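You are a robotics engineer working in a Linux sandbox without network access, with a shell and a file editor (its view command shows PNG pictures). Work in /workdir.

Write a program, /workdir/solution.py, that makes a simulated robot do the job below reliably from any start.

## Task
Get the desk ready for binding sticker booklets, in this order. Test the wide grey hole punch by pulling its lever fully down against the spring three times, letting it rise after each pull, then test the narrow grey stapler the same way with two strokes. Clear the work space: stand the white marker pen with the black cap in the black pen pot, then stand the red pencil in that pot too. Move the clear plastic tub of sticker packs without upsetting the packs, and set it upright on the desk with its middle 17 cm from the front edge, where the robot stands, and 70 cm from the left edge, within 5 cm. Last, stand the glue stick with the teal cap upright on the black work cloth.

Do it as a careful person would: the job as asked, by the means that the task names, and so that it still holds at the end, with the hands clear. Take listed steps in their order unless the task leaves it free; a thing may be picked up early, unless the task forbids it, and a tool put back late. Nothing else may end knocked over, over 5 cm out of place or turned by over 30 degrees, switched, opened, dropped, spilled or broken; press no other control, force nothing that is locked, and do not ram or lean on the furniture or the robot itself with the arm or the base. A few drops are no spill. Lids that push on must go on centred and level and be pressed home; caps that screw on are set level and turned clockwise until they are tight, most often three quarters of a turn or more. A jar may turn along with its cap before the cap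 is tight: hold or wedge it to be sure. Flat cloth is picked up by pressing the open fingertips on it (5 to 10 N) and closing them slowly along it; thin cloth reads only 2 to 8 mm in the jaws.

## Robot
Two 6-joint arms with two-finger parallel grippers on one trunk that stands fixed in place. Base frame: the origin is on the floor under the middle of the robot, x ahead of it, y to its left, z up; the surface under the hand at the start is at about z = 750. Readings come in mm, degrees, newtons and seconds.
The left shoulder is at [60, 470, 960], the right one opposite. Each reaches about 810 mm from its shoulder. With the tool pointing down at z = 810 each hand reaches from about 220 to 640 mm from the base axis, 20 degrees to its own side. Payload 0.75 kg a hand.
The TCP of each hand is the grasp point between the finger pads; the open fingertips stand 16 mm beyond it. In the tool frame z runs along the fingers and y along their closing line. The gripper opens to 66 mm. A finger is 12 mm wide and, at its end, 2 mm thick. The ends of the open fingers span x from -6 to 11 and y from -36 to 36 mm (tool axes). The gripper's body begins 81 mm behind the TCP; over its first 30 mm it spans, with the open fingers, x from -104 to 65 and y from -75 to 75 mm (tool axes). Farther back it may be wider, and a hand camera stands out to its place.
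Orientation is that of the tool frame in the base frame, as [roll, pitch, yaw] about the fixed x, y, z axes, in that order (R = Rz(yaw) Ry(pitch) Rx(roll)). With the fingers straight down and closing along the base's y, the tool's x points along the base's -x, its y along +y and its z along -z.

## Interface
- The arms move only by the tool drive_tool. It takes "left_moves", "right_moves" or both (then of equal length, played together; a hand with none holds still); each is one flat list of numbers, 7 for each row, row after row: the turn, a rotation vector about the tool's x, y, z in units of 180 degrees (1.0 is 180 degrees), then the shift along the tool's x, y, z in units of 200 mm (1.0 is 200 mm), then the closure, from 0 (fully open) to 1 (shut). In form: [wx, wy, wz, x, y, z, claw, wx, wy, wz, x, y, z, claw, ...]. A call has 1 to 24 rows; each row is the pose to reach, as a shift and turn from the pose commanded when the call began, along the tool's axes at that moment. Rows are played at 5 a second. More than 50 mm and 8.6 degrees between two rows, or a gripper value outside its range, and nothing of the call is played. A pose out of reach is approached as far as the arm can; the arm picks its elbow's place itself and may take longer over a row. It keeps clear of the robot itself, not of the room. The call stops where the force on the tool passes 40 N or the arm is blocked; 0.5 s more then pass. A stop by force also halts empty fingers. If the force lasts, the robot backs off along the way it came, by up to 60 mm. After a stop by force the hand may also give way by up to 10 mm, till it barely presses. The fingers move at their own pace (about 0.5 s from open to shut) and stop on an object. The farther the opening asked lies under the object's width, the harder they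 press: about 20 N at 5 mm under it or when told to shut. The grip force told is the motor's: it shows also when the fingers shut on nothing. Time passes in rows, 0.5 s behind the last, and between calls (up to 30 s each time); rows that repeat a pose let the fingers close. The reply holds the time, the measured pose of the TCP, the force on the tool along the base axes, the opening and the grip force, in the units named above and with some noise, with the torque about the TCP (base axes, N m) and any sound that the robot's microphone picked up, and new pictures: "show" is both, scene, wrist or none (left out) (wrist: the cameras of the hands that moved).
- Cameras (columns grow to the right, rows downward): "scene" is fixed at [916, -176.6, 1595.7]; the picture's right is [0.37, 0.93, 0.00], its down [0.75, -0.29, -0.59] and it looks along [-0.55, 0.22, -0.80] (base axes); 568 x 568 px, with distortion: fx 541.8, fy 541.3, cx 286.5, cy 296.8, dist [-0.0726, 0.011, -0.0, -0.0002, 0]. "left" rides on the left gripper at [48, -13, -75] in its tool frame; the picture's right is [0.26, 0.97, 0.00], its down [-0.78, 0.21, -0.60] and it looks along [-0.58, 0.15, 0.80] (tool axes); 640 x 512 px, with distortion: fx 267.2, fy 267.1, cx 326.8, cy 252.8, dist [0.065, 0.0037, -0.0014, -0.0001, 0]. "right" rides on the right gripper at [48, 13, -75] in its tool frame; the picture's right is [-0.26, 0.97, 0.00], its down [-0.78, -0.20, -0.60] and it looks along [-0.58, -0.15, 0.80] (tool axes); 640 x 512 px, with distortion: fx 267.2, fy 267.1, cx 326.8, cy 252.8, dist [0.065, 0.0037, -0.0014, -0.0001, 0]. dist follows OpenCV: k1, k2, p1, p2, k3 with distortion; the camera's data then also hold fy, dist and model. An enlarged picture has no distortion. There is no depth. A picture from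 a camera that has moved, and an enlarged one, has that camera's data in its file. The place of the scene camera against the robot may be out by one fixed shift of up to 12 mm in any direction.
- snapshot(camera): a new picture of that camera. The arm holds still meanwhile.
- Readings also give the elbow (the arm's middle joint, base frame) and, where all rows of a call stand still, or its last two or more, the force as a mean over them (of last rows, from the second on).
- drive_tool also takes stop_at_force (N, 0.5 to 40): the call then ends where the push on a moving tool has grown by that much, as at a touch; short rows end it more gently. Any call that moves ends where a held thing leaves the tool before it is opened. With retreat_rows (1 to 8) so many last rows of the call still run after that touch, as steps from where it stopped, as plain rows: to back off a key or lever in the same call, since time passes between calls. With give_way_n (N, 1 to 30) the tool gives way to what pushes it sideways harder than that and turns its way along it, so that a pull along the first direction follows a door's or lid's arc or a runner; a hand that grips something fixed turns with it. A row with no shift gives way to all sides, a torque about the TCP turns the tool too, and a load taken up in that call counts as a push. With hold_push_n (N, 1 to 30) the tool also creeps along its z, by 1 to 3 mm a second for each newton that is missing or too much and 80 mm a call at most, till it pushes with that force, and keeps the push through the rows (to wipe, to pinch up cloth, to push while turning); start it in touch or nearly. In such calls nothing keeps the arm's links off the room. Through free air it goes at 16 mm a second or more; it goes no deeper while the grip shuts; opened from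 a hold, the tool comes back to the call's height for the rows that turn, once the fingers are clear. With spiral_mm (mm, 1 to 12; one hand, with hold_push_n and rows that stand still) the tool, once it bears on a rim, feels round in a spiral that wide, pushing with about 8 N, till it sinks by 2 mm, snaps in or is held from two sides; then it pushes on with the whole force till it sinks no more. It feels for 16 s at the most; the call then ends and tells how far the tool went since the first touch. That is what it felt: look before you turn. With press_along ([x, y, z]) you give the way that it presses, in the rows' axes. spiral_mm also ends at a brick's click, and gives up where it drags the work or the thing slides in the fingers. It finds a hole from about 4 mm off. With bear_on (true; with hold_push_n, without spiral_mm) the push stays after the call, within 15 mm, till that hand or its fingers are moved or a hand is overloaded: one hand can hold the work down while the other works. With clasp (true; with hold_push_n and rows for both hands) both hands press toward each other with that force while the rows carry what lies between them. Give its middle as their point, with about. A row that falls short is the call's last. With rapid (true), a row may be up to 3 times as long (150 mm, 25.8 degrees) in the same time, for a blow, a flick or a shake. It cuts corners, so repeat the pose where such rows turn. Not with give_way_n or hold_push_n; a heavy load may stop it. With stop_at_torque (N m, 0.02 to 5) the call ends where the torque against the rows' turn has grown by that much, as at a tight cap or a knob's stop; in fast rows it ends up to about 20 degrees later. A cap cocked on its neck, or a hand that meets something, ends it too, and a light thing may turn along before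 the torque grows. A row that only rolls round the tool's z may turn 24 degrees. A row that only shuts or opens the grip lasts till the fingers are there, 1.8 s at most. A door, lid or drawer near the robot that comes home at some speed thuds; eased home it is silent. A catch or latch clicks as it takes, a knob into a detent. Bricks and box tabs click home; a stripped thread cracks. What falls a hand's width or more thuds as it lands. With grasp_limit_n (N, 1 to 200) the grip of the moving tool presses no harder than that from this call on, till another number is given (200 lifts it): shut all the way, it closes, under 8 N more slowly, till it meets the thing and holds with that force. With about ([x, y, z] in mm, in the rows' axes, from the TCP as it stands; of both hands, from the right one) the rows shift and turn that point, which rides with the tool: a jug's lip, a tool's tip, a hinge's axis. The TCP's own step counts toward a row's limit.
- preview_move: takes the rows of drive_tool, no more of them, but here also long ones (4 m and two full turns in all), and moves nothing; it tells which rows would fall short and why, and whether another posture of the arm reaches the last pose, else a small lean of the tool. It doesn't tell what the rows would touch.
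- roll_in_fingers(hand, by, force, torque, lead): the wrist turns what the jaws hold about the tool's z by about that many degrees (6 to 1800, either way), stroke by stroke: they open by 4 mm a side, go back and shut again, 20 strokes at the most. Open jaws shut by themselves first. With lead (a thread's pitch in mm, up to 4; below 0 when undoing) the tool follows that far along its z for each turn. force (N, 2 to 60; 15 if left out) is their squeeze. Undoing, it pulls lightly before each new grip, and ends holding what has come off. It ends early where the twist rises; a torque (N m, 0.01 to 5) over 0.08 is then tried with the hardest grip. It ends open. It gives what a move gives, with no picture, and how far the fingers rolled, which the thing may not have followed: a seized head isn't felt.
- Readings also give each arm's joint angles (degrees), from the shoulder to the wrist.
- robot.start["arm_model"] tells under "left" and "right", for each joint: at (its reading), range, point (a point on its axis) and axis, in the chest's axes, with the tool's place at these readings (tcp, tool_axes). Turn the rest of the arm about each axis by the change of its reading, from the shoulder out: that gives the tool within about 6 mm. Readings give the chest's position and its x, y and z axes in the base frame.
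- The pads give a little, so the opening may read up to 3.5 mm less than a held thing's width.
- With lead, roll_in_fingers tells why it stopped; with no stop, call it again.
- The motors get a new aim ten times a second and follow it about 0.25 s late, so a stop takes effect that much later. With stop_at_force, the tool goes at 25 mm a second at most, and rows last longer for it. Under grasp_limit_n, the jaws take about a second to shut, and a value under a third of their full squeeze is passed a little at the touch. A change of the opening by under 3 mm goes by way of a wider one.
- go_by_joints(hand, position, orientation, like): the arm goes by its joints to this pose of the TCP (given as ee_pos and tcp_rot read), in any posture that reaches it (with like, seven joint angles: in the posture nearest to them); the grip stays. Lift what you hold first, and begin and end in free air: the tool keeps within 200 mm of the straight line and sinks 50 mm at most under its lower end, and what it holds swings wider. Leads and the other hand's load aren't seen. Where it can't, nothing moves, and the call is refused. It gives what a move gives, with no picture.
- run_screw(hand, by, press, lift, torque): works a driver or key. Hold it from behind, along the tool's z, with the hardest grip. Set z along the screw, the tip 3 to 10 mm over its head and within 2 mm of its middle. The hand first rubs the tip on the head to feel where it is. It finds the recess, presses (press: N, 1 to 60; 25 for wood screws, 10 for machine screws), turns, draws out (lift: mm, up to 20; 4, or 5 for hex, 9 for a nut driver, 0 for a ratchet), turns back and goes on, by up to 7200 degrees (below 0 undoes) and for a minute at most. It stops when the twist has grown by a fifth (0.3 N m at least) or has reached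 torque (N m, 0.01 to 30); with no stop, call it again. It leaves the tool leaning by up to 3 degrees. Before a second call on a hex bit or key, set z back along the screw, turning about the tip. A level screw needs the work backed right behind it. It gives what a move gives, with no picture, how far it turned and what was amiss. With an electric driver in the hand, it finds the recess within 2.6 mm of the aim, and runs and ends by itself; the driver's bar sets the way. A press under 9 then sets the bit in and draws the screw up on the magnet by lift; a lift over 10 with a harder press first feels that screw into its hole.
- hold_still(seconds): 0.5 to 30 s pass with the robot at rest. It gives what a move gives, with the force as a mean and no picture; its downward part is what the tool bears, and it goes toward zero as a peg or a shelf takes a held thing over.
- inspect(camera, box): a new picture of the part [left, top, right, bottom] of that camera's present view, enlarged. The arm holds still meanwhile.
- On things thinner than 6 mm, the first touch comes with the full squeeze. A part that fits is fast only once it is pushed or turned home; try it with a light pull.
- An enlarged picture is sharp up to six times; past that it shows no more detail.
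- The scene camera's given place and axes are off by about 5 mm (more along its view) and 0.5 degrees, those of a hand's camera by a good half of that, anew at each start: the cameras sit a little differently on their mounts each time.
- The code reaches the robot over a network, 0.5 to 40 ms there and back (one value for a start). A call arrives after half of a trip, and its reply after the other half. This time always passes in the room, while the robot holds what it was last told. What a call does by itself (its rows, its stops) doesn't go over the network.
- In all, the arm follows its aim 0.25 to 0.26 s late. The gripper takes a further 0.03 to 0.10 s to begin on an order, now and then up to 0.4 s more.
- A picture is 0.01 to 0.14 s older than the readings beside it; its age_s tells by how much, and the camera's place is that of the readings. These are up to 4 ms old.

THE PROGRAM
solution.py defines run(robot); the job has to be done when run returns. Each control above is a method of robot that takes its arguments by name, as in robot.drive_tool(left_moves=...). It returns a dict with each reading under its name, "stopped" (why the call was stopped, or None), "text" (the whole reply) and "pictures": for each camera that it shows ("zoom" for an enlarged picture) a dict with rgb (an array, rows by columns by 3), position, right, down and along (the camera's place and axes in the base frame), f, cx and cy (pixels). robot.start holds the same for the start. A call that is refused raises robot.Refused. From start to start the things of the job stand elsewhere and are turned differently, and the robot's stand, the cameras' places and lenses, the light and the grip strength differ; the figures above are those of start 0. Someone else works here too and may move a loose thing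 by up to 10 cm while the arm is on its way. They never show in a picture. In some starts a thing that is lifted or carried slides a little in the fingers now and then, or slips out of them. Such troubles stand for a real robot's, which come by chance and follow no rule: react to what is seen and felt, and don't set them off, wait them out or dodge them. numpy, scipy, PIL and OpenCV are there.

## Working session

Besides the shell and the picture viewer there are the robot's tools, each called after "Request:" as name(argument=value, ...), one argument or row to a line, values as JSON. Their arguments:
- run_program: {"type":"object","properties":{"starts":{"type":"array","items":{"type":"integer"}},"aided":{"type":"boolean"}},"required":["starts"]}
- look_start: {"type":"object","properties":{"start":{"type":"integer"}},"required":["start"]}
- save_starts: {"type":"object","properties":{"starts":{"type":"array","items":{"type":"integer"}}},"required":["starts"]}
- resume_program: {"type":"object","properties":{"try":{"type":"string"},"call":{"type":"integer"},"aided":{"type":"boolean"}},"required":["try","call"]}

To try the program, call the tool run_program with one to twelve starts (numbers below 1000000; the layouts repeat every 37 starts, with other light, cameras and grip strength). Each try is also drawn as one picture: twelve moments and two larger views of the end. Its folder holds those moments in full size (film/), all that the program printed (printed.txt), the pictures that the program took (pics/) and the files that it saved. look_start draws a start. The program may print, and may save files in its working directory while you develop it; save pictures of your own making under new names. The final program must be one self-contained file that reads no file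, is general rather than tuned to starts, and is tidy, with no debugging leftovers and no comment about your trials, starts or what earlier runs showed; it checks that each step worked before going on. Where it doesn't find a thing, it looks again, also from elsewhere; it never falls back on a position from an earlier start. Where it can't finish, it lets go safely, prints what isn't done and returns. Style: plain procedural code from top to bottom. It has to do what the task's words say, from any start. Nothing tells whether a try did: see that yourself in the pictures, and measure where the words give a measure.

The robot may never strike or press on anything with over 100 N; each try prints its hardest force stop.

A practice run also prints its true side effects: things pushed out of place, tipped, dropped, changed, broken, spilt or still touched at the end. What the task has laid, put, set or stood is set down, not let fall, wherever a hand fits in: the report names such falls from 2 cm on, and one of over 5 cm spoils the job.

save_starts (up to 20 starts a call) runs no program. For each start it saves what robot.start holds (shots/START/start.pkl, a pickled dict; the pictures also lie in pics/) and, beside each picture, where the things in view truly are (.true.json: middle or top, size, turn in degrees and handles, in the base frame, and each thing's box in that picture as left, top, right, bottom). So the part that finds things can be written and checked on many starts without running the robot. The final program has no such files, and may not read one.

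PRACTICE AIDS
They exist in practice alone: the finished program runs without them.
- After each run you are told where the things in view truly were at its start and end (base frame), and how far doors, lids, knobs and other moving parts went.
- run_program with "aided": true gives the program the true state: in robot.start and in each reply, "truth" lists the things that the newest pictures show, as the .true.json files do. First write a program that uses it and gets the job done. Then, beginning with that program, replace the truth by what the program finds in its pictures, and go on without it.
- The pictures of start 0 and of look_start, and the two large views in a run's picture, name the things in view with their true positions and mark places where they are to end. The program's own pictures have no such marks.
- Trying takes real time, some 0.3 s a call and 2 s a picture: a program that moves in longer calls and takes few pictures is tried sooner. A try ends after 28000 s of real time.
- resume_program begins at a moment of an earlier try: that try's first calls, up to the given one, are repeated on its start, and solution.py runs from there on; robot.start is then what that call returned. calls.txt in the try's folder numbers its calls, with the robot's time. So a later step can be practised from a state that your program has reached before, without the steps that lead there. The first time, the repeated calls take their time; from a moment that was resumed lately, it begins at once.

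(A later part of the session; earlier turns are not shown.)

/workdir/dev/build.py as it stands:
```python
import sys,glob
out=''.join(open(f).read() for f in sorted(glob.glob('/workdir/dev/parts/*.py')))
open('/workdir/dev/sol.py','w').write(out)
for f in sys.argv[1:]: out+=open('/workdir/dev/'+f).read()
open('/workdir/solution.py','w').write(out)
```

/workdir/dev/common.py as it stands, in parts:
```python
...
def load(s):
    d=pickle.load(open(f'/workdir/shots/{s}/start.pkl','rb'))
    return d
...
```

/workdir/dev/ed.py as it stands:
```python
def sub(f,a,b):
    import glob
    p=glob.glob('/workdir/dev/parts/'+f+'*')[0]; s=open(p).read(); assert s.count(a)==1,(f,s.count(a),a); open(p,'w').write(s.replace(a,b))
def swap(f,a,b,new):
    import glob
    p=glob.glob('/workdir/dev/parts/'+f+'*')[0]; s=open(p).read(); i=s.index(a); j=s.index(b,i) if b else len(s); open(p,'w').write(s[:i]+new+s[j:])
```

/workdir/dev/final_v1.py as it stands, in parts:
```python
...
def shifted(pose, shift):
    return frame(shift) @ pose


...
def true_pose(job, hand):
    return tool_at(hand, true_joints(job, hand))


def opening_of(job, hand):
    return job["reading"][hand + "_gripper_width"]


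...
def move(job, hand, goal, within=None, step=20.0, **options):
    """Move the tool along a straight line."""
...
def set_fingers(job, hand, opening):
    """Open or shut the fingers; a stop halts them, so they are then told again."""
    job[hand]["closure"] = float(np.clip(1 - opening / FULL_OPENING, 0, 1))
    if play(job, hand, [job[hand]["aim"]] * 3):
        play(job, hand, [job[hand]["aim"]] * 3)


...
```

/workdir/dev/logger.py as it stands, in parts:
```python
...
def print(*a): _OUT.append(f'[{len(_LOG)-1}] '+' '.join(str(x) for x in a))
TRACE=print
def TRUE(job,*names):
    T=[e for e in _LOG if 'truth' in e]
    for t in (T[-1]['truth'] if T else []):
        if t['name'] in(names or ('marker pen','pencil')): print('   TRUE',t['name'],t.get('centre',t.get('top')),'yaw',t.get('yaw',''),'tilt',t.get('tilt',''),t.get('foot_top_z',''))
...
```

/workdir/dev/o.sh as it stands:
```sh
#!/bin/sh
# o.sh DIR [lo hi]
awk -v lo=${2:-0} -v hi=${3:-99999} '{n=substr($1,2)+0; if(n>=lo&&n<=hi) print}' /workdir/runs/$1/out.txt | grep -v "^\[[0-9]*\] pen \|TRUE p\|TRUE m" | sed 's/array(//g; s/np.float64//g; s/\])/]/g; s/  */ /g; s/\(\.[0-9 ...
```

View /workdir/viz/a.png

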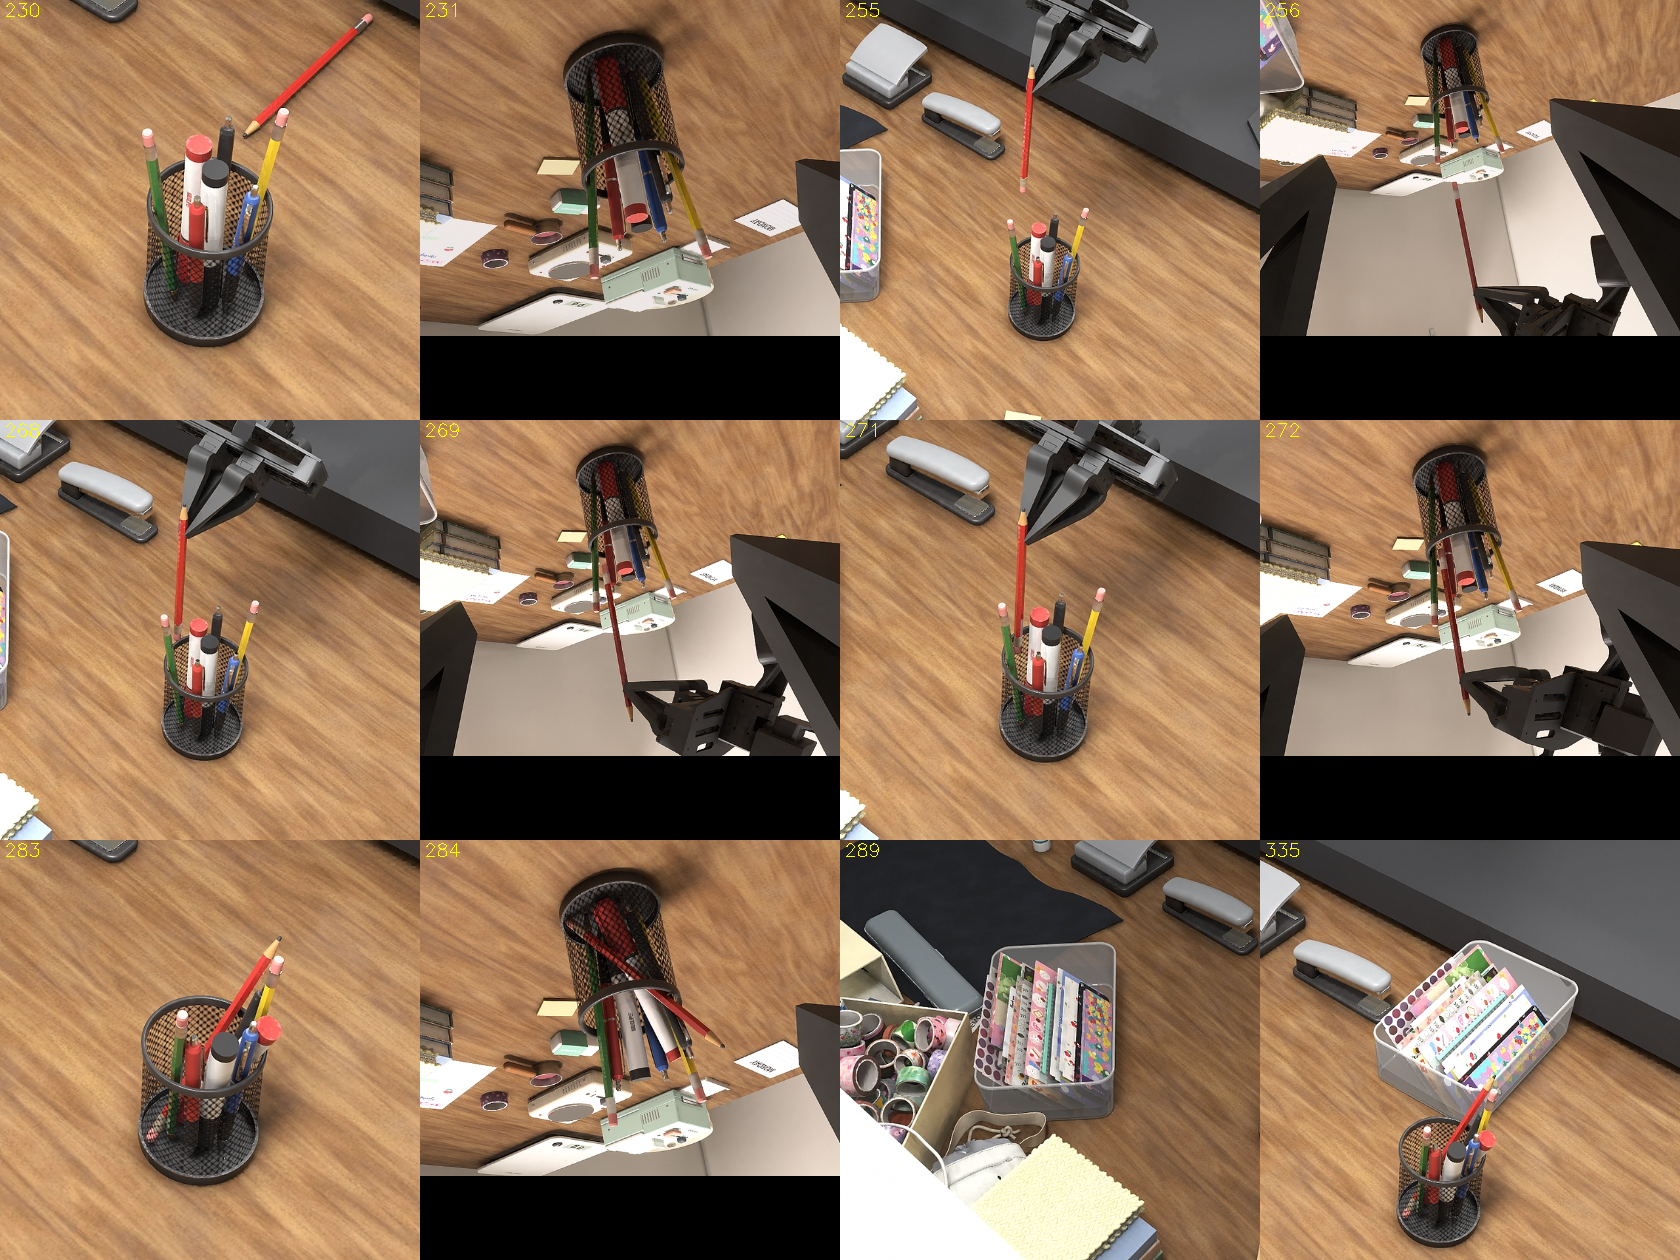

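```bash
cd /workdir/dev
cat > /tmp/e.py <<'E'
from ed import sub
sub('65','''    set_fingers(job, hand, opening)
    move(job, hand, shifted(true_pose(job, hand), away), step=10.0, learn=False)
''','''    set_fingers(job, hand, opening)
    TRACE("opened", opening_of(job, hand), true_pose(job, hand)[:3].T.ravel(), job["robot"].snapshot(camera="scene") and "")
    TRUE(job)
    move(job, hand, shifted(true_pose(job, hand), away), step=10.0, learn=False)
''')
E
PYTHONPATH=. python3 /tmp/e.py; python3 build.py logger.py
```

```text
(no output)
```

Request:
run_program(
  starts=[1004,1005,1031],
  aided=true,
)

```text
start 1004: the program ran to its end; ended at 655 s after 335 calls; force stops 0; side effects: none; picture: runs/035_start1004/film.png
truly, at the start (base frame, mm): hole punch lever middle [280.0, -160.0, 808.0], turned to -0.0 degrees (shut 0.0, open 16.0); stapler arm middle [310.0, 19.0, 791.0], turned to -0.0 degrees (shut 0.0, open 9.0); marker pen middle [346.0, 199.0, 759.0], turned -114.0 degrees; pen pot top [495.0, 313.0, 754.0], turned 82.0 degrees; pencil middle [321.0, 325.0, 754.0], turned 4.0 degrees; sticker tub middle [589.0, 27.0, 783.0], turned -135.0 degrees; desk front strip top [225.0, 0.0, 750.0], turned -90.0 degrees; glue stick middle [340.0, -280.0, 798.0], turned 54.0 degrees; work cloth middle [517.0, -289.0, 751.0]; hole punch middle [290.0, -160.0, 769.0], turned -90.0 degrees; stapler middle [310.0, 20.0, 766.0], turned -90.0 degrees; pen middle [469.0, 303.0, 825.0], turned 18.0 degrees; pencil middle [470.0, 332.0, 839.0], turned -37.0 degrees; pencil middle [520.0, 294.0, 839.0], turned 144.0 degrees; marker pen middle [491.0, 297.0, 821.0], turned -172.0 degrees; pen middle [500.0, 341.0, 825.0], turned -96.0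 degrees
truly, at the end (base frame, mm): hole punch lever middle [284.0, -160.0, 808.0], turned to -0.0 degrees (shut 0.0, open 16.0); stapler arm middle [310.0, 18.0, 791.0], turned to -0.0 degrees (shut 0.0, open 9.0); marker pen middle [498.0, 318.0, 821.0], turned 47.0 degrees; pen pot top [495.0, 313.0, 754.0], turned 82.0 degrees; pencil middle [483.0, 289.0, 830.0], turned 5.0 degrees; sticker tub middle [285.0, 203.0, 783.0], turned -179.0 degrees; desk front strip top [225.0, 0.0, 750.0], turned -90.0 degrees; glue stick middle [492.0, -308.0, 800.0], turned 53.0 degrees; work cloth middle [517.0, -289.0, 751.0]; pencil middle [470.0, 332.0, 839.0], turned -37.0 degrees; pen middle [500.0, 341.0, 825.0], turned -96.0 degrees; letter sheet middle [480.0, -865.0, 750.0]; pen middle [469.0, 303.0, 825.0], turned 18.0 degrees
truly, parts that move: hole punch lever turns from 0 (shut) to 16 (open) degrees: -0 at the start, -0 to 16 on the way, -0 at the end; stapler arm turns from 0 (shut) to 9 (open) degrees: -0 at the start, -0 to 9 on the way, -0 at the end; pen case lid turns from 0 (shut) to 115 (open) degrees: -0 at the start, -0 to -0 on the way, -0 at the end; resin lamp switch slides from 0 (shut) to 12 (open) mm: 0 at the start, 0 to 0 on the way, 0 at the end

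start 1005: the program ran to its end; ended at 618 s after 332 calls; force stops 0; side effects: none; picture: runs/035_start1005/film.png
truly, at the start (base frame, mm): hole punch lever middle [330.0, -310.0, 808.0], turned to -0.0 degrees (shut 0.0, open 16.0); stapler arm middle [360.0, -131.0, 791.0], turned to -0.0 degrees (shut 0.0, open 9.0); marker pen middle [468.0, -88.0, 759.0], turned 81.0 degrees; pen pot top [612.0, 134.0, 754.0], turned -88.0 degrees; pencil middle [318.0, 105.0, 754.0], turned 124.0 degrees; sticker tub middle [639.0, -123.0, 783.0], turned -135.0 degrees; desk front strip top [275.0, -150.0, 750.0], turned -90.0 degrees; glue stick middle [355.0, -410.0, 798.0], turned 153.0 degrees; work cloth middle [567.0, -439.0, 751.0]; hole punch middle [340.0, -310.0, 769.0], turned -90.0 degrees; stapler middle [360.0, -130.0, 766.0], turned -90.0 degrees; pencil middle [584.0, 148.0, 839.0], turned -26.0 degrees; pen middle [588.0, 118.0, 825.0], turned 32.0 degrees; pen case lid middle [661.0, -346.0, 772.0], turned to -0.0 degrees (shut 0.0, open 115.0); pen case middle [661.0, -346.0, 757.0], turned -90.0 degrees; pen middle [612.0, 106.0, 825.0], turned 94.0 degrees
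truly, at the end (base frame, mm): hole punch lever middle [334.0, -310.0, 808.0], turned to -0.0 degrees (shut 0.0, open 16.0); stapler arm middle [360.0, -132.0, 791.0], turned to -0.0 degrees (shut 0.0, open 9.0); marker pen middle [617.0, 128.0, 821.0], turned -30.0 degrees; pen pot top [612.0, 134.0, 754.0], turned -88.0 degrees; pencil middle [595.0, 107.0, 840.0], turned -120.0 degrees; sticker tub middle [326.0, 49.0, 783.0], turned -150.0 degrees; desk front strip top [275.0, -150.0, 750.0], turned -90.0 degrees; glue stick middle [548.0, -462.0, 800.0], turned 151.0 degrees; work cloth middle [567.0, -439.0, 751.0]; hole punch middle [344.0, -310.0, 769.0], turned -90.0 degrees
truly, parts that move: hole punch lever turns from 0 (shut) to 16 (open) degrees: -0 at the start, -0 to 16 on the way, -0 at the end; stapler arm turns from 0 (shut) to 9 (open) degrees: -0 at the start, -0 to 9 on the way, -0 at the end; pen case lid turns from 0 (shut) to 115 (open) degrees: -0 at the start, -0 to -0 on the way, -0 at the end; wax warmer switch slides from 0 (shut) to 12 (open) mm: 0 at the start, 0 to 0 on the way, 0 at the end

start 1031: the program ran to its end; ended at 594 s after 311 calls; force stops 0; side effects: none; picture: runs/035_start1031/film.png
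truly, at the start (base frame, mm): hole punch lever middle [280.0, -110.0, 808.0], turned to -0.0 degrees (shut 0.0, open 16.0); stapler arm middle [310.0, 69.0, 791.0], turned to -0.0 degrees (shut 0.0, open 9.0); marker pen middle [428.0, 179.0, 759.0], turned -83.0 degrees; pen pot top [458.0, 462.0, 754.0], turned 43.0 degrees; pencil middle [241.0, 279.0, 754.0], turned -78.0 degrees; sticker tub middle [589.0, 77.0, 783.0], turned -135.0 degrees; desk front strip top [225.0, 50.0, 750.0], turned -90.0 degrees; glue stick middle [322.0, -200.0, 798.0], turned 62.0 degrees; work cloth middle [517.0, -239.0, 751.0]; pencil middle [466.0, 431.0, 839.0], turned 105.0 degrees; hole punch middle [290.0, -110.0, 769.0], turned -90.0 degrees; marker pen middle [444.0, 452.0, 821.0], turned 150.0 degrees; pen middle [431.0, 471.0, 825.0], turned -21.0 degrees; pen middle [486.0, 455.0, 825.0], turned 163.0 degrees; pencil middle [450.0, 493.0, 839.0], turned -76.0 degrees; stapler middle [310.0, 70.0, 766.0], turned -90.0 degrees
truly, at the end (base frame, mm): hole punch lever middle [283.0, -110.0, 808.0], turned to -0.0 degrees (shut 0.0, open 16.0); stapler arm middle [310.0, 68.0, 791.0], turned to -0.0 degrees (shut 0.0, open 9.0); marker pen middle [454.0, 472.0, 821.0], turned 30.0 degrees; pencil middle [451.0, 430.0, 840.0], turned 89.0 degrees; sticker tub middle [277.0, 266.0, 783.0], turned 104.0 degrees; desk front strip top [225.0, 50.0, 750.0], turned -90.0 degrees; glue stick middle [495.0, -261.0, 800.0], turned 64.0 degrees; work cloth middle [517.0, -239.0, 751.0]; pencil middle [450.0, 493.0, 840.0], turned -77.0 degrees; pen middle [431.0, 471.0, 825.0], turned -21.0 degrees; pen middle [479.0, 481.0, 825.0], turned -135.0 degrees; marker pen middle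 [444.0, 452.0, 821.0], turned 150.0 degrees; pencil middle [466.0, 431.0, 839.0], turned 105.0 degrees; pen middle [486.0, 455.0, 824.0], turned 163.0 degrees; pen pot middle [458.0, 462.0, 799.0], turned 43.0 degrees; letter sheet middle [480.0, -815.0, 750.0]
truly, parts that move: hole punch lever turns from 0 (shut) to 16 (open) degrees: -0 at the start, -0 to 16 on the way, -0 at the end; stapler arm turns from 0 (shut) to 9 (open) degrees: -0 at the start, -0 to 9 on the way, -0 at the end; pen case lid turns from 0 (shut) to 115 (open) degrees: -0 at the start, -0 to -0 on the way, -0 at the end
```

```bash
cd /workdir/dev; echo 1004; grep -v "pen \(yellow\|blue\|red\|green\|dark\)" ../runs/035_start1004/out.txt | awk '/entry/{c++} c>=2' | grep -v "TRUE pencil \[4[67].*, 33\|TRUE pencil \[520" | head -48 | cut -c1-190; echo 1005; grep "way\|off\|carry\|pulled\|Trouble\|down\|corner" ../runs/035_start1005/out.txt | cut -c1-220; echo 1031;  grep "take\|Trouble\|rake" ../runs/035_start1031/out.txt | cut -c1-200; cat t23.py | head -30
```

```text
1004
[225] entry (np.float64(31.559564301936987), array([ 10.5, -25.5,   0. ]), 8.0, 0) 1152
[229] fit ['pen pot'] [495.6 310.7 750. ] 0 [0.82, 0.35, 0.26, 0.82]
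[229] held True [8.6] [8.3] (array([ 0. , -0.6,  1.1]), array([-4.6, -1.2, -0.8])) tip [501.7 286.9 938.2] axis [ 0.9 -0.9]
[233] held True [8.9] [8.5] (array([-0. ,  0.1,  0.2]), array([-2.4, -0.2, -0.1])) tip [506.7 285.7 899.5] axis [-0.2 -0.4]
[233] at [ 0.6  0.6 -3.5] [0.1, -2.7, 7.4]
[233]    TRUE marker pen [498.0, 318.0, 821.0] yaw 47.0 tilt 90 [754.0, 889.0]
[233]    TRUE pencil [508.0, 289.0, 993.0] yaw 64.0 tilt 90 [907.0, 1079.0]
[233]    TRUE marker pen [491.0, 297.0, 821.0] yaw -171.0 tilt 90 [754.0, 889.0]
[233] pot [8.3] [ 0.  -0.2  0. ]
[236] held True [8.4] [8.7] (array([0. , 0.5, 0.2]), array([ 1. , -0.1, -0. ])) tip [507.  286.8 876.8] axis [-0.6 -0.2]
[236] at [0.9 1.6 0.8] [0.6, -2.4, 6.5]
[236]    TRUE marker pen [498.0, 318.0, 821.0] yaw 47.0 tilt 90 [754.0, 889.0]
[236]    TRUE pencil [507.0, 290.0, 970.0] yaw 13.0 tilt 90 [884.0, 1056.0]
[236]    TRUE marker pen [491.0, 297.0, 821.0] yaw -171.0 tilt 90 [754.0, 889.0]
[236] pot [8.4] [ 0.2 -0.1  0. ]
[239] held True [8.3] [9.] (array([-0. , -0.6, -0.5]), array([-0.3,  0.8, -0.8])) tip [504.3 283.4 847.2] axis [0.8 0.4]
[239] at [-1.8 -1.8 -0.8] [-0.2, -1.3, 4.6]
[239]    TRUE marker pen [498.0, 318.0, 821.0] yaw 47.0 tilt 90 [754.0, 889.0]
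[239]    TRUE pencil [508.0, 289.0, 940.0] yaw -178.0 tilt 89 [854.0, 1027.0]
[239]    TRUE marker pen [491.0, 297.0, 821.0] yaw -171.0 tilt 90 [754.0, 889.0]
[239] pot [8.1] [-0.1  0.   0. ]
[240] stage [ 0.4  0.7 72.1] [2.6, 0.0, 5.4]
[241] stage [ 0.6  0.1 44. ] [2.1, -0.1, 5.1]
[242] bottom [1.2 0.5 8.3] [-9.0, 8.8, 3.2]
[242]    TRUE marker pen [498.0, 318.0, 821.0] yaw 47.0 tilt 90 [754.0, 889.0]
[242]    TRUE pencil [511.0, 285.0, 851.0] yaw 111.0 tilt 89 [765.0, 937.0]
[242]    TRUE marker pen [491.0, 297.0, 821.0] yaw -171.0 tilt 90 [754.0, 889.0]
[244] opened 13.7 [  0.5  -0.    0.9   0.   -1.   -0.    0.9   0.   -0.5 496.3 277.8 915.9] 
[244]    TRUE marker pen [498.0, 318.0, 821.0] yaw 47.0 tilt 90 [754.0, 889.0]
[244]    TRUE pencil [509.0, 284.0, 840.0] yaw 90.0 tilt 90 [754.0, 926.0]
[244]    TRUE marker pen [491.0, 297.0, 821.0] yaw -172.0 tilt 90 [754.0, 889.0]
[251] fit ['pen pot'] [495.5 310.6 750. ] 0 [0.88, 0.5, 0.29, 0.88]
[251] top red marker [ -9.7  -8.  138.3] [ 10.7  15.2 -54.2] 0.95
[251] top marker [  4.6   8.9 138.2] [ -0.5   0.5 -57.3] 0.35
[251]    TRUE marker pen [498.0, 318.0, 821.0] yaw 47.0 tilt 90 [754.0, 889.0]
[251]    TRUE pencil [483.0, 289.0, 830.0] yaw 5.0 tilt 118 [753.0, 908.0]
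[251] pencil top 0.48
[256] fit ['tub'] [589.8  26.  750. ] -135 [0.83, 0.5, 0.4, 0.83, 0.83]
[256] off [ 319.7 -171.1    0. ]
[256]    TRUE sticker tub [589.0, 27.0, 783.0] yaw -135.0 tilt 0 [750.0, 816.0]
[261] fit ['tub'] [589.8  25.9 750. ] 45 [0.72, 0.42, 0.36, 0.72, 0.72]
[269] fit ['tub'] [589.9  25.8 750. ] 45 [0.69, 0.41, 0.29, 0.69, 0.68]
[269] last look tub [0. 0. 0.] [ 0.  -0.1  0. ] 0.68 0.69
[271] pulled [-92.   91.8   0. ] [-81.6  79.8   0. ] 2.627211008845734 None [13.0, -12.3, -6.5]
[277] fit ['tub'] [504.7 108.5 750. ] -136 [0.96, 0.53, 0.48, 0.96, 0.96]
[277] way left 16 38 1154 gap 8 [35 35 36 35 34 33 32 27 16 14 19 24 28 30 31 29 24 21 20 28 30 26 24 22 21 21 22 22 23 26 25 25 25 25 22 18 14 13 12] end 14.616433101191893 18.5283639478232
[282] fit ['tub'] [504.8 108.4 750. ] -136 [0.97, 0.55, 0.42, 0.97, 0.97]
[282] last look tub [ 0.   0.  -0.1] [ 0.1 -0.2  0. ] 0.97 0.97
1005
[36] fit ['desk corner'] [160.8 750.4 750. ] 0 [1.0, 0.26, 0.26]
[121] down (array([-0.6, -0.1,  0.1]), array([-0.1,  1. ,  1. ])) [-7.3, -7.5, -2.9]
[203] down (array([0.2, 0.1, 0.2]), array([ 1. , -1. ,  0.3])) [-5.4, 6.0, 11.4]
[255] off [ 314.9 -173.6    0. ]
[266] pulled [-110.8   22.2    0. ] [-92.2  16.3   0. ] 1.9806760764179216 None [13.7, 13.1, -7.9]
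[275] way right 16 33 794 gap 11 [43 37 33 31 30 30 29 29 25 21 24 28 29 29 29 28 25 22 18 19 27 32 34 31 22 15 11 11 13 15 16 18 19 20] end 3.590935306344154 3.7134859198380377 -6 reach 564
[288] carry [ 3.7 -0.2  0.4] [498.3 -14.4 761.9] 83.395794278756 3.0
[289] carry [ 3.4  0.5 -1. ] [396.7  86.3 760.7] 90.67850962528837 2.6
[290] carry [ 2.1 -0.9  0.9] [333.2  47.6 762.3] 31.374834143406822 2.7
[294] down (array([ 0. , -0.5, -0.1]), array([-5. , -0.8, -3.2])) [-5.4, -22.3, 12.1]
[302] off [ 2.3 -0.6  0. ]
[323] down (array([ 0.2, -0.4,  0.2]), array([-0.8, -0.5, -0.7])) [3.4, 0.2, 4.7]
1031
[116] take marker (array([ 0.1,  0.1, -0. ]), array([-0.6,  2.2,  0.4])) 15.3 [-9.9, 1.6, 6.8]
[171] take pencil (array([-0.5, -1.1,  0. ]), array([-3.8,  0.3, -5.8])) 5.9 [-3.3, 5.2, 8.6]
[199] take pencil (array([0.2, 0.1, 0.4]), array([-1.3, -0.2, -0.2])) 6.7 [-10.4, 1.2, 12.4]
[266] take tub (array([-0.1,  0.2,  0.1]), array([0.5, 3.5, 2.6])) 2.3 [-6.4, 4.0, 6.3]
[295] take glue stick (array([-0.1, -0.2,  0.1]), array([ 0.3, -0.8,  0.3])) 23.1 [6.6, 5.6, 9.7]
import pickle,sys,glob,numpy as np,re
for d in sorted(sum([glob.glob('/workdir/runs/'+a) for a in sys.argv[1:]],[])):
    L=pickle.load(open(d+'/log.pkl','rb')); out=open(d+'/out.txt').read().split('\n')
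    n=[int(l[1:].split(']')[0]) for l in out if 'pencil top' in l]
    if not n: continue
    T={}
    for e in L[:n[-1]+1]:
        if e.get('truth') and any(t['name']=='pen pot' for t in e['truth']): T=e['truth']
    pot=[t for t in T if t['name']=='pen pot'][0]; c=np.array(pot.get('top',pot.get('centre')))[:2]
    print(d[14:],' | '.join('%s %s t%d'%(t['name'][:6],(np.array(t['centre'][:2])-c).astype(int),abs(90-t['tilt'])) for t in T if t['name'] in('pencil','pen','marker pen') and t['centre'][2]>790))
    for l in out:
        if 'entry' in l or 'Trouble' in l: print('     ',re.sub(r'np.float64|array|  +','',re.sub(r'(\.\d)\d+',r'\1',l)))
```

```bash
cd /workdir/dev; cat > t70.py <<'E'
import pickle,sys,glob,numpy as np,re
for d in sorted(sum([glob.glob('/workdir/runs/'+a) for a in sys.argv[1:]],[])):
    try: L=pickle.load(open(d+'/log.pkl','rb')); out=open(d+'/out.txt').read().split('\n')
    except Exception: continue
    n=[int(l[1:].split(']')[0]) for l in out if 'pencil top' in l]
    if not n: continue
    b=[int(l[1:].split(']')[0]) for l in out if '] bottom' in l][-1]
    ent=[l for l in out if '] entry' in l][-1]; nums=[float(x) for x in re.findall(r'-?\d+\.?\d*',ent.replace('float64',''))][1:]
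    e=np.array(nums[1:3]); az=nums[5]
    def state(k):
        pot=None
        for q in L[:k+1]:
            for t in q.get('truth',[]):
                if t['name']=='pen pot': pot=np.array(t.get('top',t.get('centre')))[:2]
        T=[q['truth'] for q in L[:k+1] if q.get('truth')][-1]
        p=[t for t in T if t['name']=='pencil'][0]
        y,tl=np.radians([p['yaw'],p['tilt']]); return np.array(p['centre'][:2])-pot,p['yaw'],p['tilt'],p['centre'][2]
    c0,y0,t0,z0=state(b); c1,y1,t1,z1=state(n[-1])
    rel=(az-np.degrees(np.arctan2(e[1],e[0]))+180)%360-180
    print(d[14:].ljust(15),'entry r%.0f'%np.linalg.norm(e),'drop',nums[4],'fingers-vs-outward %4.0f'%rel,'| bottom r%.0f t%d z%d'%(np.linalg.norm(c0),abs(t0-90),z0),'| end r%.0f t%d z%d moved %.0f'%(np.linalg.norm(c1),abs(t1-90),z1,np.linalg.norm(c1-c0)))
E
python3 t70.py '01[5-9]_*' '02*' '03*'
```

```text
017_start10     entry r28 drop 8.0 fingers-vs-outward -100 | bottom r30 t0 z846 | end r24 t26 z828 moved 33
017_start12     entry r28 drop 13.0 fingers-vs-outward -100 | bottom r28 t0 z849 | end r24 t19 z829 moved 31
017_start13     entry r0 drop 8.0 fingers-vs-outward  -36 | bottom r2 t0 z849 | end r16 t33 z825 moved 15
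017_start25     entry r28 drop 13.0 fingers-vs-outward  -94 | bottom r27 t0 z849 | end r31 t0 z840 moved 4
017_start26     entry r29 drop 8.0 fingers-vs-outward -117 | bottom r29 t0 z848 | end r20 t26 z827 moved 40
017_start3      entry r27 drop 8.0 fingers-vs-outward   64 | bottom r27 t1 z851 | end r21 t23 z827 moved 38
017_start7      entry r27 drop 8.0 fingers-vs-outward  147 | bottom r27 t1 z845 | end r25 t17 z834 moved 15
017_start8      entry r4 drop 8.0 fingers-vs-outward  -69 | bottom r4 t0 z845 | end r27 t7 z835 moved 23
018_start11     entry r29 drop 8.0 fingers-vs-outward   90 | bottom r31 t1 z846 | end r32 t1 z840 moved 1
018_start15     entry r28 drop 8.0 fingers-vs-outward   42 | bottom r32 t3 z849 | end r32 t2 z840 moved 3
018_start16     entry r29 drop 8.0 fingers-vs-outward  120 | bottom r34 t2 z852 | end r33 t2 z840 moved 1
018_start17     entry r29 drop 8.0 fingers-vs-outward  -75 | bottom r32 t0 z845 | end r25 t29 z829 moved 33
018_start18     entry r28 drop 8.0 fingers-vs-outward  -50 | bottom r33 t2 z841 | end r32 t2 z840 moved 1
018_start19     entry r29 drop 13.0 fingers-vs-outward   68 | bottom r33 t1 z851 | end r32 t1 z840 moved 1
018_start20     entry r28 drop 8.0 fingers-vs-outward  108 | bottom r31 t1 z845 | end r32 t2 z840 moved 2
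018_start21     entry r27 drop 8.0 fingers-vs-outward   60 | bottom r32 t2 z848 | end r33 t1 z840 moved 2
019_start24     entry r28 drop 8.0 fingers-vs-outward  -28 | bottom r33 t3 z847 | end r31 t3 z840 moved 1
019_start26     entry r28 drop 8.0 fingers-vs-outward -112 | bottom r33 t1 z848 | end r33 t1 z840 moved 0
019_start27     entry r28 drop 8.0 fingers-vs-outward   66 | bottom r32 t3 z846 | end r31 t8 z839 moved 8
019_start29     entry r27 drop 13.0 fingers-vs-outward   87 | bottom r29 t1 z844 | end r32 t2 z840 moved 4
019_start33     entry r26 drop 8.0 fingers-vs-outward -165 | bottom r32 t3 z849 | end r32 t4 z840 moved 1
019_start36     entry r29 drop 8.0 fingers-vs-outward  -49 | bottom r33 t4 z847 | end r33 t4 z840 moved 1
023_start23     entry r28 drop 8.0 fingers-vs-outward   60 | bottom r32 t2 z847 | end r31 t2 z840 moved 7
023_start28     entry r29 drop 13.0 fingers-vs-outward   81 | bottom r33 t1 z849 | end r32 t0 z840 moved 1
023_start30     entry r28 drop 8.0 fingers-vs-outward   96 | bottom r32 t1 z847 | end r31 t1 z840 moved 1
023_start35     entry r29 drop 8.0 fingers-vs-outward   86 | bottom r34 t1 z848 | end r33 t1 z840 moved 1
023_start40     entry r27 drop 8.0 fingers-vs-outward   70 | bottom r34 t2 z849 | end r33 t1 z840 moved 1
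023_start54     entry r28 drop 8.0 fingers-vs-outward  166 | bottom r31 t3 z849 | end r31 t4 z840 moved 0
024_start111    entry r28 drop 8.0 fingers-vs-outward  120 | bottom r33 t1 z850 | end r33 t2 z840 moved 1
024_start112    entry r29 drop 8.0 fingers-vs-outward  130 | bottom r32 t3 z848 | end r31 t4 z839 moved 10
024_start115    entry r28 drop 8.0 fingers-vs-outward  149 | bottom r33 t3 z850 | end r33 t2 z840 moved 1
024_start116    entry r28 drop 8.0 fingers-vs-outward   68 | bottom r34 t1 z850 | end r32 t1 z840 moved 1
024_start117    entry r28 drop 19.0 fingers-vs-outward   16 | bottom r33 t3 z852 | end r33 t3 z840 moved 2
025_start113    entry r28 drop 13.0 fingers-vs-outward  115 | bottom r32 t1 z849 | end r31 t5 z840 moved 10
025_start116    entry r27 drop 8.0 fingers-vs-outward   71 | bottom r33 t2 z851 | end r30 t7 z840 moved 9
025_start120    entry r26 drop 8.0 fingers-vs-outward -125 | bottom r28 t2 z847 | end r31 t5 z840 moved 5
025_start125    entry r28 drop 19.0 fingers-vs-outward  147 | bottom r31 t3 z857 | end r32 t4 z840 moved 1
025_start133    entry r27 drop 8.0 fingers-vs-outward  141 | bottom r33 t3 z844 | end r33 t3 z840 moved 0
025_start142    entry r27 drop 8.0 fingers-vs-outward    3 | bottom r32 t4 z848 | end r32 t5 z840 moved 1
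026_start113    entry r28 drop 13.0 fingers-vs-outward  115 | bottom r34 t1 z851 | end r32 t1 z840 moved 1
027_start145    entry r29 drop 19.0 fingers-vs-outward   58 | bottom r34 t2 z858 | end r33 t1 z840 moved 3
027_start148    entry r28 drop 8.0 fingers-vs-outward  114 | bottom r33 t1 z848 | end r33 t1 z840 moved 0
027_start201    entry r28 drop 8.0 fingers-vs-outward -162 | bottom r31 t4 z846 | end r31 t4 z840 moved 1
027_start252    entry r28 drop 8.0 fingers-vs-outward   90 | bottom r32 t1 z844 | end r32 t3 z840 moved 3
027_start303    entry r29 drop 8.0 fingers-vs-outward   54 | bottom r33 t3 z848 | end r32 t3 z840 moved 1
032_start143    entry r28 drop 8.0 fingers-vs-outward   55 | bottom r33 t3 z849 | end r32 t3 z840 moved 1
035_start1004   entry r28 drop 8.0 fingers-vs-outward   68 | bottom r32 t1 z851 | end r27 t28 z830 moved 28
035_start1005   entry r28 drop 13.0 fingers-vs-outward  116 | bottom r33 t2 z849 | end r32 t2 z840 moved 1
035_start1031   entry r28 drop 8.0 fingers-vs-outward   55 | bottom r33 t4 z852 | end r33 t4 z840 moved 0
```

```bash
cd /workdir/dev; sed -n '245,300p' ../runs/034_start1005/calls.txt | awk '{printf "%s:%s:%s ", $1,$2,substr($4,1,4)}'; echo; echo; sed -n '250,305p' ../runs/035_start1005/calls.txt | awk '{printf "%s:%s:%s ", $1,$2,substr($4,1,4)}'; ls ../runs/034_start1005/pics | grep png | tail -24 | tr '\n' ' '; ./o.sh 035_start1005 255 305 | cut -c1-200
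```

```text
245:475.2:snap 246:475.7:snap 247:475.8:insp 248:480.5:driv 249:483.8:driv 250:483.9:snap 251:483.9:insp 252:485.9:driv 253:487.4:driv 254:488.8:driv 255:488.8:snap 256:488.9:insp 257:492.7:driv 258:497.3:driv 259:499.0:driv 260:501.2:driv 261:502.6:driv 262:506.3:driv 263:506.4:snap 264:506.4:insp 265:508.6:driv 266:508.7:snap 267:508.8:insp 268:512.3:driv 269:513.6:driv 270:515.2:driv 271:516.5:driv 272:516.6:snap 273:516.6:insp 274:521.5:driv 275:522.9:driv 276:525.0:driv 277:529.6:driv 278:534.0:driv 279:539.3:driv 280:541.0:driv 281:542.6:driv 282:543.9:driv 283:545.3:driv 284:546.6:driv 285:549.0:driv 286:553.7:driv 287:558.3:driv 288:558.3:snap 289:558.4:insp 290:559.0:snap 291:559.4:snap 292:560.9:driv 293:565.2:driv 294:565.3:snap 295:565.4:insp 296:567.4:driv 297:568.9:driv 298:570.2:driv 299:570.3:snap 300:570.4:insp 

250:470.2:insp 251:475.6:driv 252:479.1:driv 253:479.1:snap 254:479.5:snap 255:479.6:insp 256:484.2:driv 257:487.5:driv 258:487.5:snap 259:487.6:insp 260:489.9:driv 261:491.5:driv 262:492.8:driv 263:492.8:snap 264:492.9:insp 265:496.7:driv 266:501.3:driv 267:503.0:driv 268:505.2:driv 269:506.6:driv 270:510.3:driv 271:510.3:snap 272:510.4:insp 273:513.2:driv 274:513.3:snap 275:513.4:insp 276:516.8:driv 277:518.2:driv 278:519.7:driv 279:521.1:driv 280:522.4:driv 281:523.8:driv 282:525.1:driv 283:525.1:snap 284:525.2:insp 285:530.4:driv 286:531.7:driv 287:533.7:driv 288:538.0:driv 289:542.2:driv 290:547.5:driv 291:549.1:driv 292:550.8:driv 293:552.6:driv 294:554.1:driv 295:555.5:driv 296:556.8:driv 297:556.8:snap 298:559.2:driv 299:564.0:driv 300:568.5:driv 301:568.5:snap 302:568.7:insp 303:569.3:snap 304:569.8:snap 305:571.3:driv 275_zoom.png 279_scene.png 280_scene.png 281_zoom.png 284_right.png 285_zoom.png 289_right.png 290_zoom.png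 298_right.png 299_zoom.png 301_right.png 302_zoom.png 307_right.png 308_zoom.png 325_scene.png 326_zoom.png 327_scene.png 328_scene.png 331_right.png 332_zoom.png 336_right.png 337_zoom.png 353_right.png 354_zoom.png [255] fit ['tub'] [ 645.7 -123.1 750. ] 45 [1.18, 0.56, 0.54, 1.18, 1.18]
[255] off [ 314.9 -173.6 0. ]
[255] TRUE sticker tub [639.0, -123.0, 783.0] yaw -135.0 tilt 0 [750.0, 816.0]
[259] fit ['tub'] [ 645.9 -123. 750. ] 45 [1.01, 0.5, 0.54, 1.01, 1.01]
[264] fit ['tub'] [ 646.1 -122.9 750. ] -135 [1.03, 0.54, 0.54, 1.03, 1.03]
[264] last look tub [0. 0. 0.] [ 0.3 -0.1 0. ] 1.03 1.03
[266] pulled [-110.8 22.2 0. ] [-92.2 16.3 0. ] 1.98 None [13.7, 13.1, -7.9]
[272] fit ['tub'] [ 564.3 -110.6 750. ] -143 [1.2, 0.56, 0.52, 1.19, 1.2]
[275] fit ['tub'] [ 564.2 -110.6 750. ] -143 [1.17, 0.56, 0.65, 1.17, 1.17]
[275] way right 16 33 794 gap 11 [43 37 33 31 30 30 29 29 25 21 24 28 29 29 29 28 25 22 18 19 27 32 34 31 22 15 11 11 13 15 16 18 19 20] end 3.59 3.71 -6 reach 564
[284] fit ['tub'] [ 564.2 -110.7 750. ] -143 [1.26, 0.61, 0.64, 1.26, 1.26]
[284] last look tub [0. 0. 0.] [-0.1 -0. 0. ] 1.26 1.26
[286] take tub ([ 0.1, -0.5, -0.2], [-4.1, -1.3, -2.5]) 2.3 [-2.7, -0.9, 6.6]
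[287] lifted [ 1. -0.4 -2.1] [7.6, 8.0, -15.0]
[287] TRUE sticker tub [553.0, -111.0, 788.0] yaw -144.0 tilt 4 [749.0, 827.0]
[288] carry [ 3.7 -0.2 0.4] [498.3 -14.4 761.9] 83.39 3.0
[288] TRUE sticker tub [490.0, -15.0, 789.0] yaw -98.0 tilt 5 [749.0, 828.0]
[289] carry [ 3.4 0.5 -1. ] [396.7 86.3 760.7] 90.67 2.6
[289] TRUE sticker tub [389.0, 86.0, 788.0] yaw -90.0 tilt 4 [749.0, 827.0]
[290] carry [ 2.1 -0.9 0.9] [333.2 47.6 762.3] 31.37 2.7
[290] TRUE sticker tub [326.0, 48.0, 789.0] yaw -149.0 tilt 5 [749.0, 828.0]
[294] down ([ 0. , -0.5, -0.1], [-5. , -0.8, -3.2]) [-5.4, -22.3, 12.1]
[294] TRUE sticker tub [325.0, 49.0, 783.0] yaw -150.0 tilt 0 [750.0, 816.0]
[294] TRUE glue stick [355.0, -410.0, 798.0] yaw 153.0 tilt 0 [750.0, 847.0]
[297] opened 22.3 [ -0.7 -0.5 -0.5 -0.5 0.9 -0.1 0.5 0.2 -0.9 296.3 109.9 783. ] 
[302] fit ['tub'] [333.1 49.9 750. ] 30 [1.19, 0.65, 0.58, 1.19, 1.19]
[302] off [ 2.3 -0.6 0. ]
[302] TRUE sticker tub [326.0, 49.0, 783.0] yaw -150.0 tilt 0 [750.0, 816.0]
[304] TRUE glue stick [355.0, -410.0, 798.0] yaw 153.0 tilt 0 [750.0, 847.0]
```

```bash
cd /workdir; cat > solution.py <<'E'
def run(robot):
    r = robot.snapshot(camera="scene")
    print([(t["name"], t.get("centre"), t.get("yaw"), t.get("tilt")) for t in r["truth"] if t["name"] in ("sticker tub", "stapler")])
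    print({k: v for k, v in robot.start.items() if k.startswith("right_") and k[6:] in ("ee_pos", "tcp_rot", "ft_force", "gripper_width")})
E
```

```text
(no output)
```

Request:
resume_program(
  try="034_start1005",
  call=285,
  aided=true,
)

```text
start 1005: the program ran to its end; ended at 549 s after 1 calls; force stops 0; side effects: none; picture: runs/036_start1005/film.png
truly, at the start (base frame, mm): hole punch lever middle [330.0, -310.0, 808.0], turned to -0.0 degrees (shut 0.0, open 16.0); stapler arm middle [360.0, -131.0, 791.0], turned to -0.0 degrees (shut 0.0, open 9.0); marker pen middle [468.0, -88.0, 759.0], turned 81.0 degrees; pen pot top [612.0, 134.0, 754.0], turned -88.0 degrees; pencil middle [318.0, 105.0, 754.0], turned 124.0 degrees; sticker tub middle [639.0, -123.0, 783.0], turned -135.0 degrees; desk front strip top [275.0, -150.0, 750.0], turned -90.0 degrees; glue stick middle [355.0, -410.0, 798.0], turned 153.0 degrees; work cloth middle [567.0, -439.0, 751.0]; hole punch middle [340.0, -310.0, 769.0], turned -90.0 degrees; stapler middle [360.0, -130.0, 766.0], turned -90.0 degrees; pencil middle [584.0, 148.0, 839.0], turned -26.0 degrees; pen middle [588.0, 118.0, 825.0], turned 32.0 degrees; pen case lid middle [661.0, -346.0, 772.0], turned to -0.0 degrees (shut 0.0, open 115.0); pen case middle [661.0, -346.0, 757.0], turned -90.0 degrees; pen middle [612.0, 106.0, 825.0], turned 94.0 degrees
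truly, at the end (base frame, mm): hole punch lever middle [333.0, -310.0, 808.0], turned to -0.0 degrees (shut 0.0, open 16.0); stapler arm middle [360.0, -133.0, 791.0], turned to -0.0 degrees (shut 0.0, open 9.0); marker pen middle [617.0, 129.0, 821.0], turned -30.0 degrees; pen pot top [612.0, 133.0, 754.0], turned -88.0 degrees; pencil middle [605.0, 103.0, 840.0], turned -40.0 degrees; sticker tub middle [323.0, 49.0, 783.0], turned -151.0 degrees; desk front strip top [275.0, -150.0, 750.0], turned -90.0 degrees; glue stick middle [355.0, -410.0, 798.0], turned 153.0 degrees; work cloth middle [567.0, -439.0, 751.0]; checked sticker pack middle [293.0, 72.0, 776.0], turned -151.0 degrees; rosebud sticker pack middle [304.0, 82.0, 776.0], turned -151.0 degrees; tulip sticker pack middle [307.0, 87.0, 775.0], turned -151.0 degrees; pond sticker pack middle [307.0, 99.0, 770.0], turned -151.0 degrees; night sticker pack middle [306.0, 94.0, 770.0], turned -151.0 degrees; lilac sticker pack middle [305.0, 97.0, 769.0], turned -151.0 degrees; posy sticker pack middle [306.0, 75.0, 777.0], turned -151.0 degrees
truly, parts that move: hole punch lever turns from 0 (shut) to 16 (open) degrees: -0 at the start, -0 to 16 on the way, -0 at the end; stapler arm turns from 0 (shut) to 9 (open) degrees: -0 at the start, -0 to 9 on the way, -0 at the end; pen case lid turns from 0 (shut) to 115 (open) degrees: -0 at the start, -0 to -0 on the way, -0 at the end
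[('sticker tub', [323.0, 49.0, 783.0], -151.0, 0)]
{'right_ee_pos': [280.3, 101.6, 833.8], 'right_tcp_rot': [-169.8, 29.7, -144.9], 'right_ft_force': [6.6, 27.6, -6.3], 'right_gripper_width': 22.4}
```

```bash
cd /workdir/dev; cat calls.py | head -20; python3 calls.py 032_start143 left 66 76 | cut -c1-260; python3 calls.py 035_start1031 left 163 172 | cut -c1-260; python3 - <<'E'
import pickle
L=pickle.load(open('/workdir/runs/032_start143/log.pkl','rb'))
for n in (73,74,75): print(n,L[n]['stack'][-4:],L[n]['text'][:330].replace('\n',' | '))
E
```

```text
from ds import *
import pickle
d,h,lo,hi=sys.argv[1],sys.argv[2],int(sys.argv[3]),int(sys.argv[4]); L=pickle.load(open(f'/workdir/runs/{d}/log.pkl','rb'))
job=new_job(R0(L[0])); set_errors(job,L[0]['errors'])
for e in L[lo:hi+1]:
    if 'left_ee_pos' in e:
        job['reading']=e; p=true_pose(job,h); nx=L[min(e['n']+1,len(L)-1)]
        tr=[(t['centre'],t.get('tilt')) for t in e.get('truth',[]) if t['name'] in sys.argv[5:]]
        print(e['n'],'%.1f'%e['clock'],'/'.join([s for s in e['stack'] if s not in('play','follow','run','attempt')][-2:]),p[:3,3],'aim',nx['aim'][h][:3,3]-e[h+'_ee_pos'],'j3',round(read_joints(job,h)[2]),'w',e[h+'_gripper_width'],'F',e[h+'_ft_force'],(e['stopped'] or '')[:75],*tr)
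66 493.3 approach/travel [230.4 223.  821.6] aim [-1.6  0.1  1.9] j3 126 w 65.9 F [9.0, -9.0, -5.3] 
69 495.3 reach_down/set_fingers [230.3 223.2 821.6] aim [-1.5 -0.1  1.9] j3 126 w 28.0 F [7.2, -6.7, -5.9] 
70 497.1 reach_down/move [231.7 224.  779.2] aim [-5.1  3.4 -7.2] j3 127 w 28.0 F [2.3, -2.4, 6.3] 
73 499.8 reach_down/move [231.6 224.7 771. ] aim [ -1.6  -3.1 -11.9] j3 127 w 26.5 F [-11.0, 20.1, 32.0] 
74 500.7 reach_down/ease_off [231.8 223.8 771.4] aim [ 2.2 -8.4 -3.4] j3 127 w 26.8 F [-7.8, 10.9, -2.2] 
75 502.0 take/set_fingers [236.5 215.5 773.7] aim [-2.7 -0.3 -5.9] j3 126 w 0.0 F [-3.5, 4.8, 6.9] 
76 503.3 release/set_fingers [236.8 215.  773.4] aim [-3.   0.2 -5.6] j3 126 w 27.9 F [-4.1, 3.6, 5.6] 
164 337.1 reach_down/set_fingers [244.  270.7 819.2] aim [-2.2  1.9 -4.5] j3 130 w 27.4 F [-2.3, 2.3, 4.2] 
165 338.8 reach_down/move [246.8 273.7 778.9] aim [-2.8  1.2 -5.8] j3 131 w 27.4 F [-2.8, 1.7, 6.5] 
166 340.2 move/settle [247.  272.  777.7] aim [-2.9  0.7 -5. ] j3 131 w 27.4 F [-1.8, 2.6, 6.1] 
169 342.7 reach_down/move [249.7 270.1 770.4] aim [ -5.5   2.4 -11. ] j3 131 w 26.5 F [0.4, 4.8, 29.9] 
170 343.6 reach_down/ease_off [249.6 270.1 770.6] aim [-1.9 -1.7 -4.7] j3 131 w 26.5 F [-4.0, 10.7, 18.7] 
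171 344.9 take/set_fingers [249.7 268.2 770. ] aim [-2.1  0.1 -4.1] j3 131 w 5.9 F [-3.3, 5.2, 8.6] 
172 347.0 lift/move [254.1 265.1 810.3] aim [ 0.9 -2.5  6.5] j3 130 w 5.9 F [1.6, -0.1, -9.6] 
73 ['reach_down', 'move', 'follow', 'play'] clock: 499.8 | left_ee_pos: [233.3, 218.7, 771.1] | left_tcp_rot: [-163.5, 2.0, 104.6] | left_ft_force: [-11.0, 20.1, 32.0] | left_wrist_torque: [0.5, 0.06, 0.24] | left_gripper_width: 26.5 | left_grasp_force: 0.0 | left_joint angles: [45.5, 21.5, 0.0, 126.7, 23.6, 41.1, -49.3] | left_elbow: [178.0, 352.6, 1218.3] | right_ee_pos: [277.3, -627.5, 
74 ['take', 'reach_down', 'ease_off', 'play'] clock: 500.7 | left_ee_pos: [233.5, 217.8, 771.5] | left_tcp_rot: [-163.5, 2.0, 104.9] | left_ft_force: [-7.8, 10.9, -2.2] | left_wrist_torque: [-0.22, -0.23, 0.01] | left_gripper_width: 26.8 | left_grasp_force: 0.1 | left_joint angles: [45.6, 21.4, 0.0, 126.6, 23.6, 41.1, -49.0] | left_elbow: [178.0, 352.6, 1218.3] | right_ee_pos: [277.3, -627.5
75 ['take_rod', 'take', 'set_fingers', 'play'] clock: 502.0 | left_ee_pos: [238.4, 209.7, 774.0] | left_tcp_rot: [-164.2, 3.6, 104.7] | left_ft_force: [-3.5, 4.8, 6.9] | left_mean force: [-4.14, 5.33, 6.73] | left_wrist_torque: [0.24, 0.33, -0.17] | left_gripper_width: 0.0 | left_grasp_force: 25.8 | left_joint angles: [45.9, 21.3, 0.0, 125.8, 24.3, 40.3, -49.6] | left_elbow: [173.3, 352.8, 12
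```

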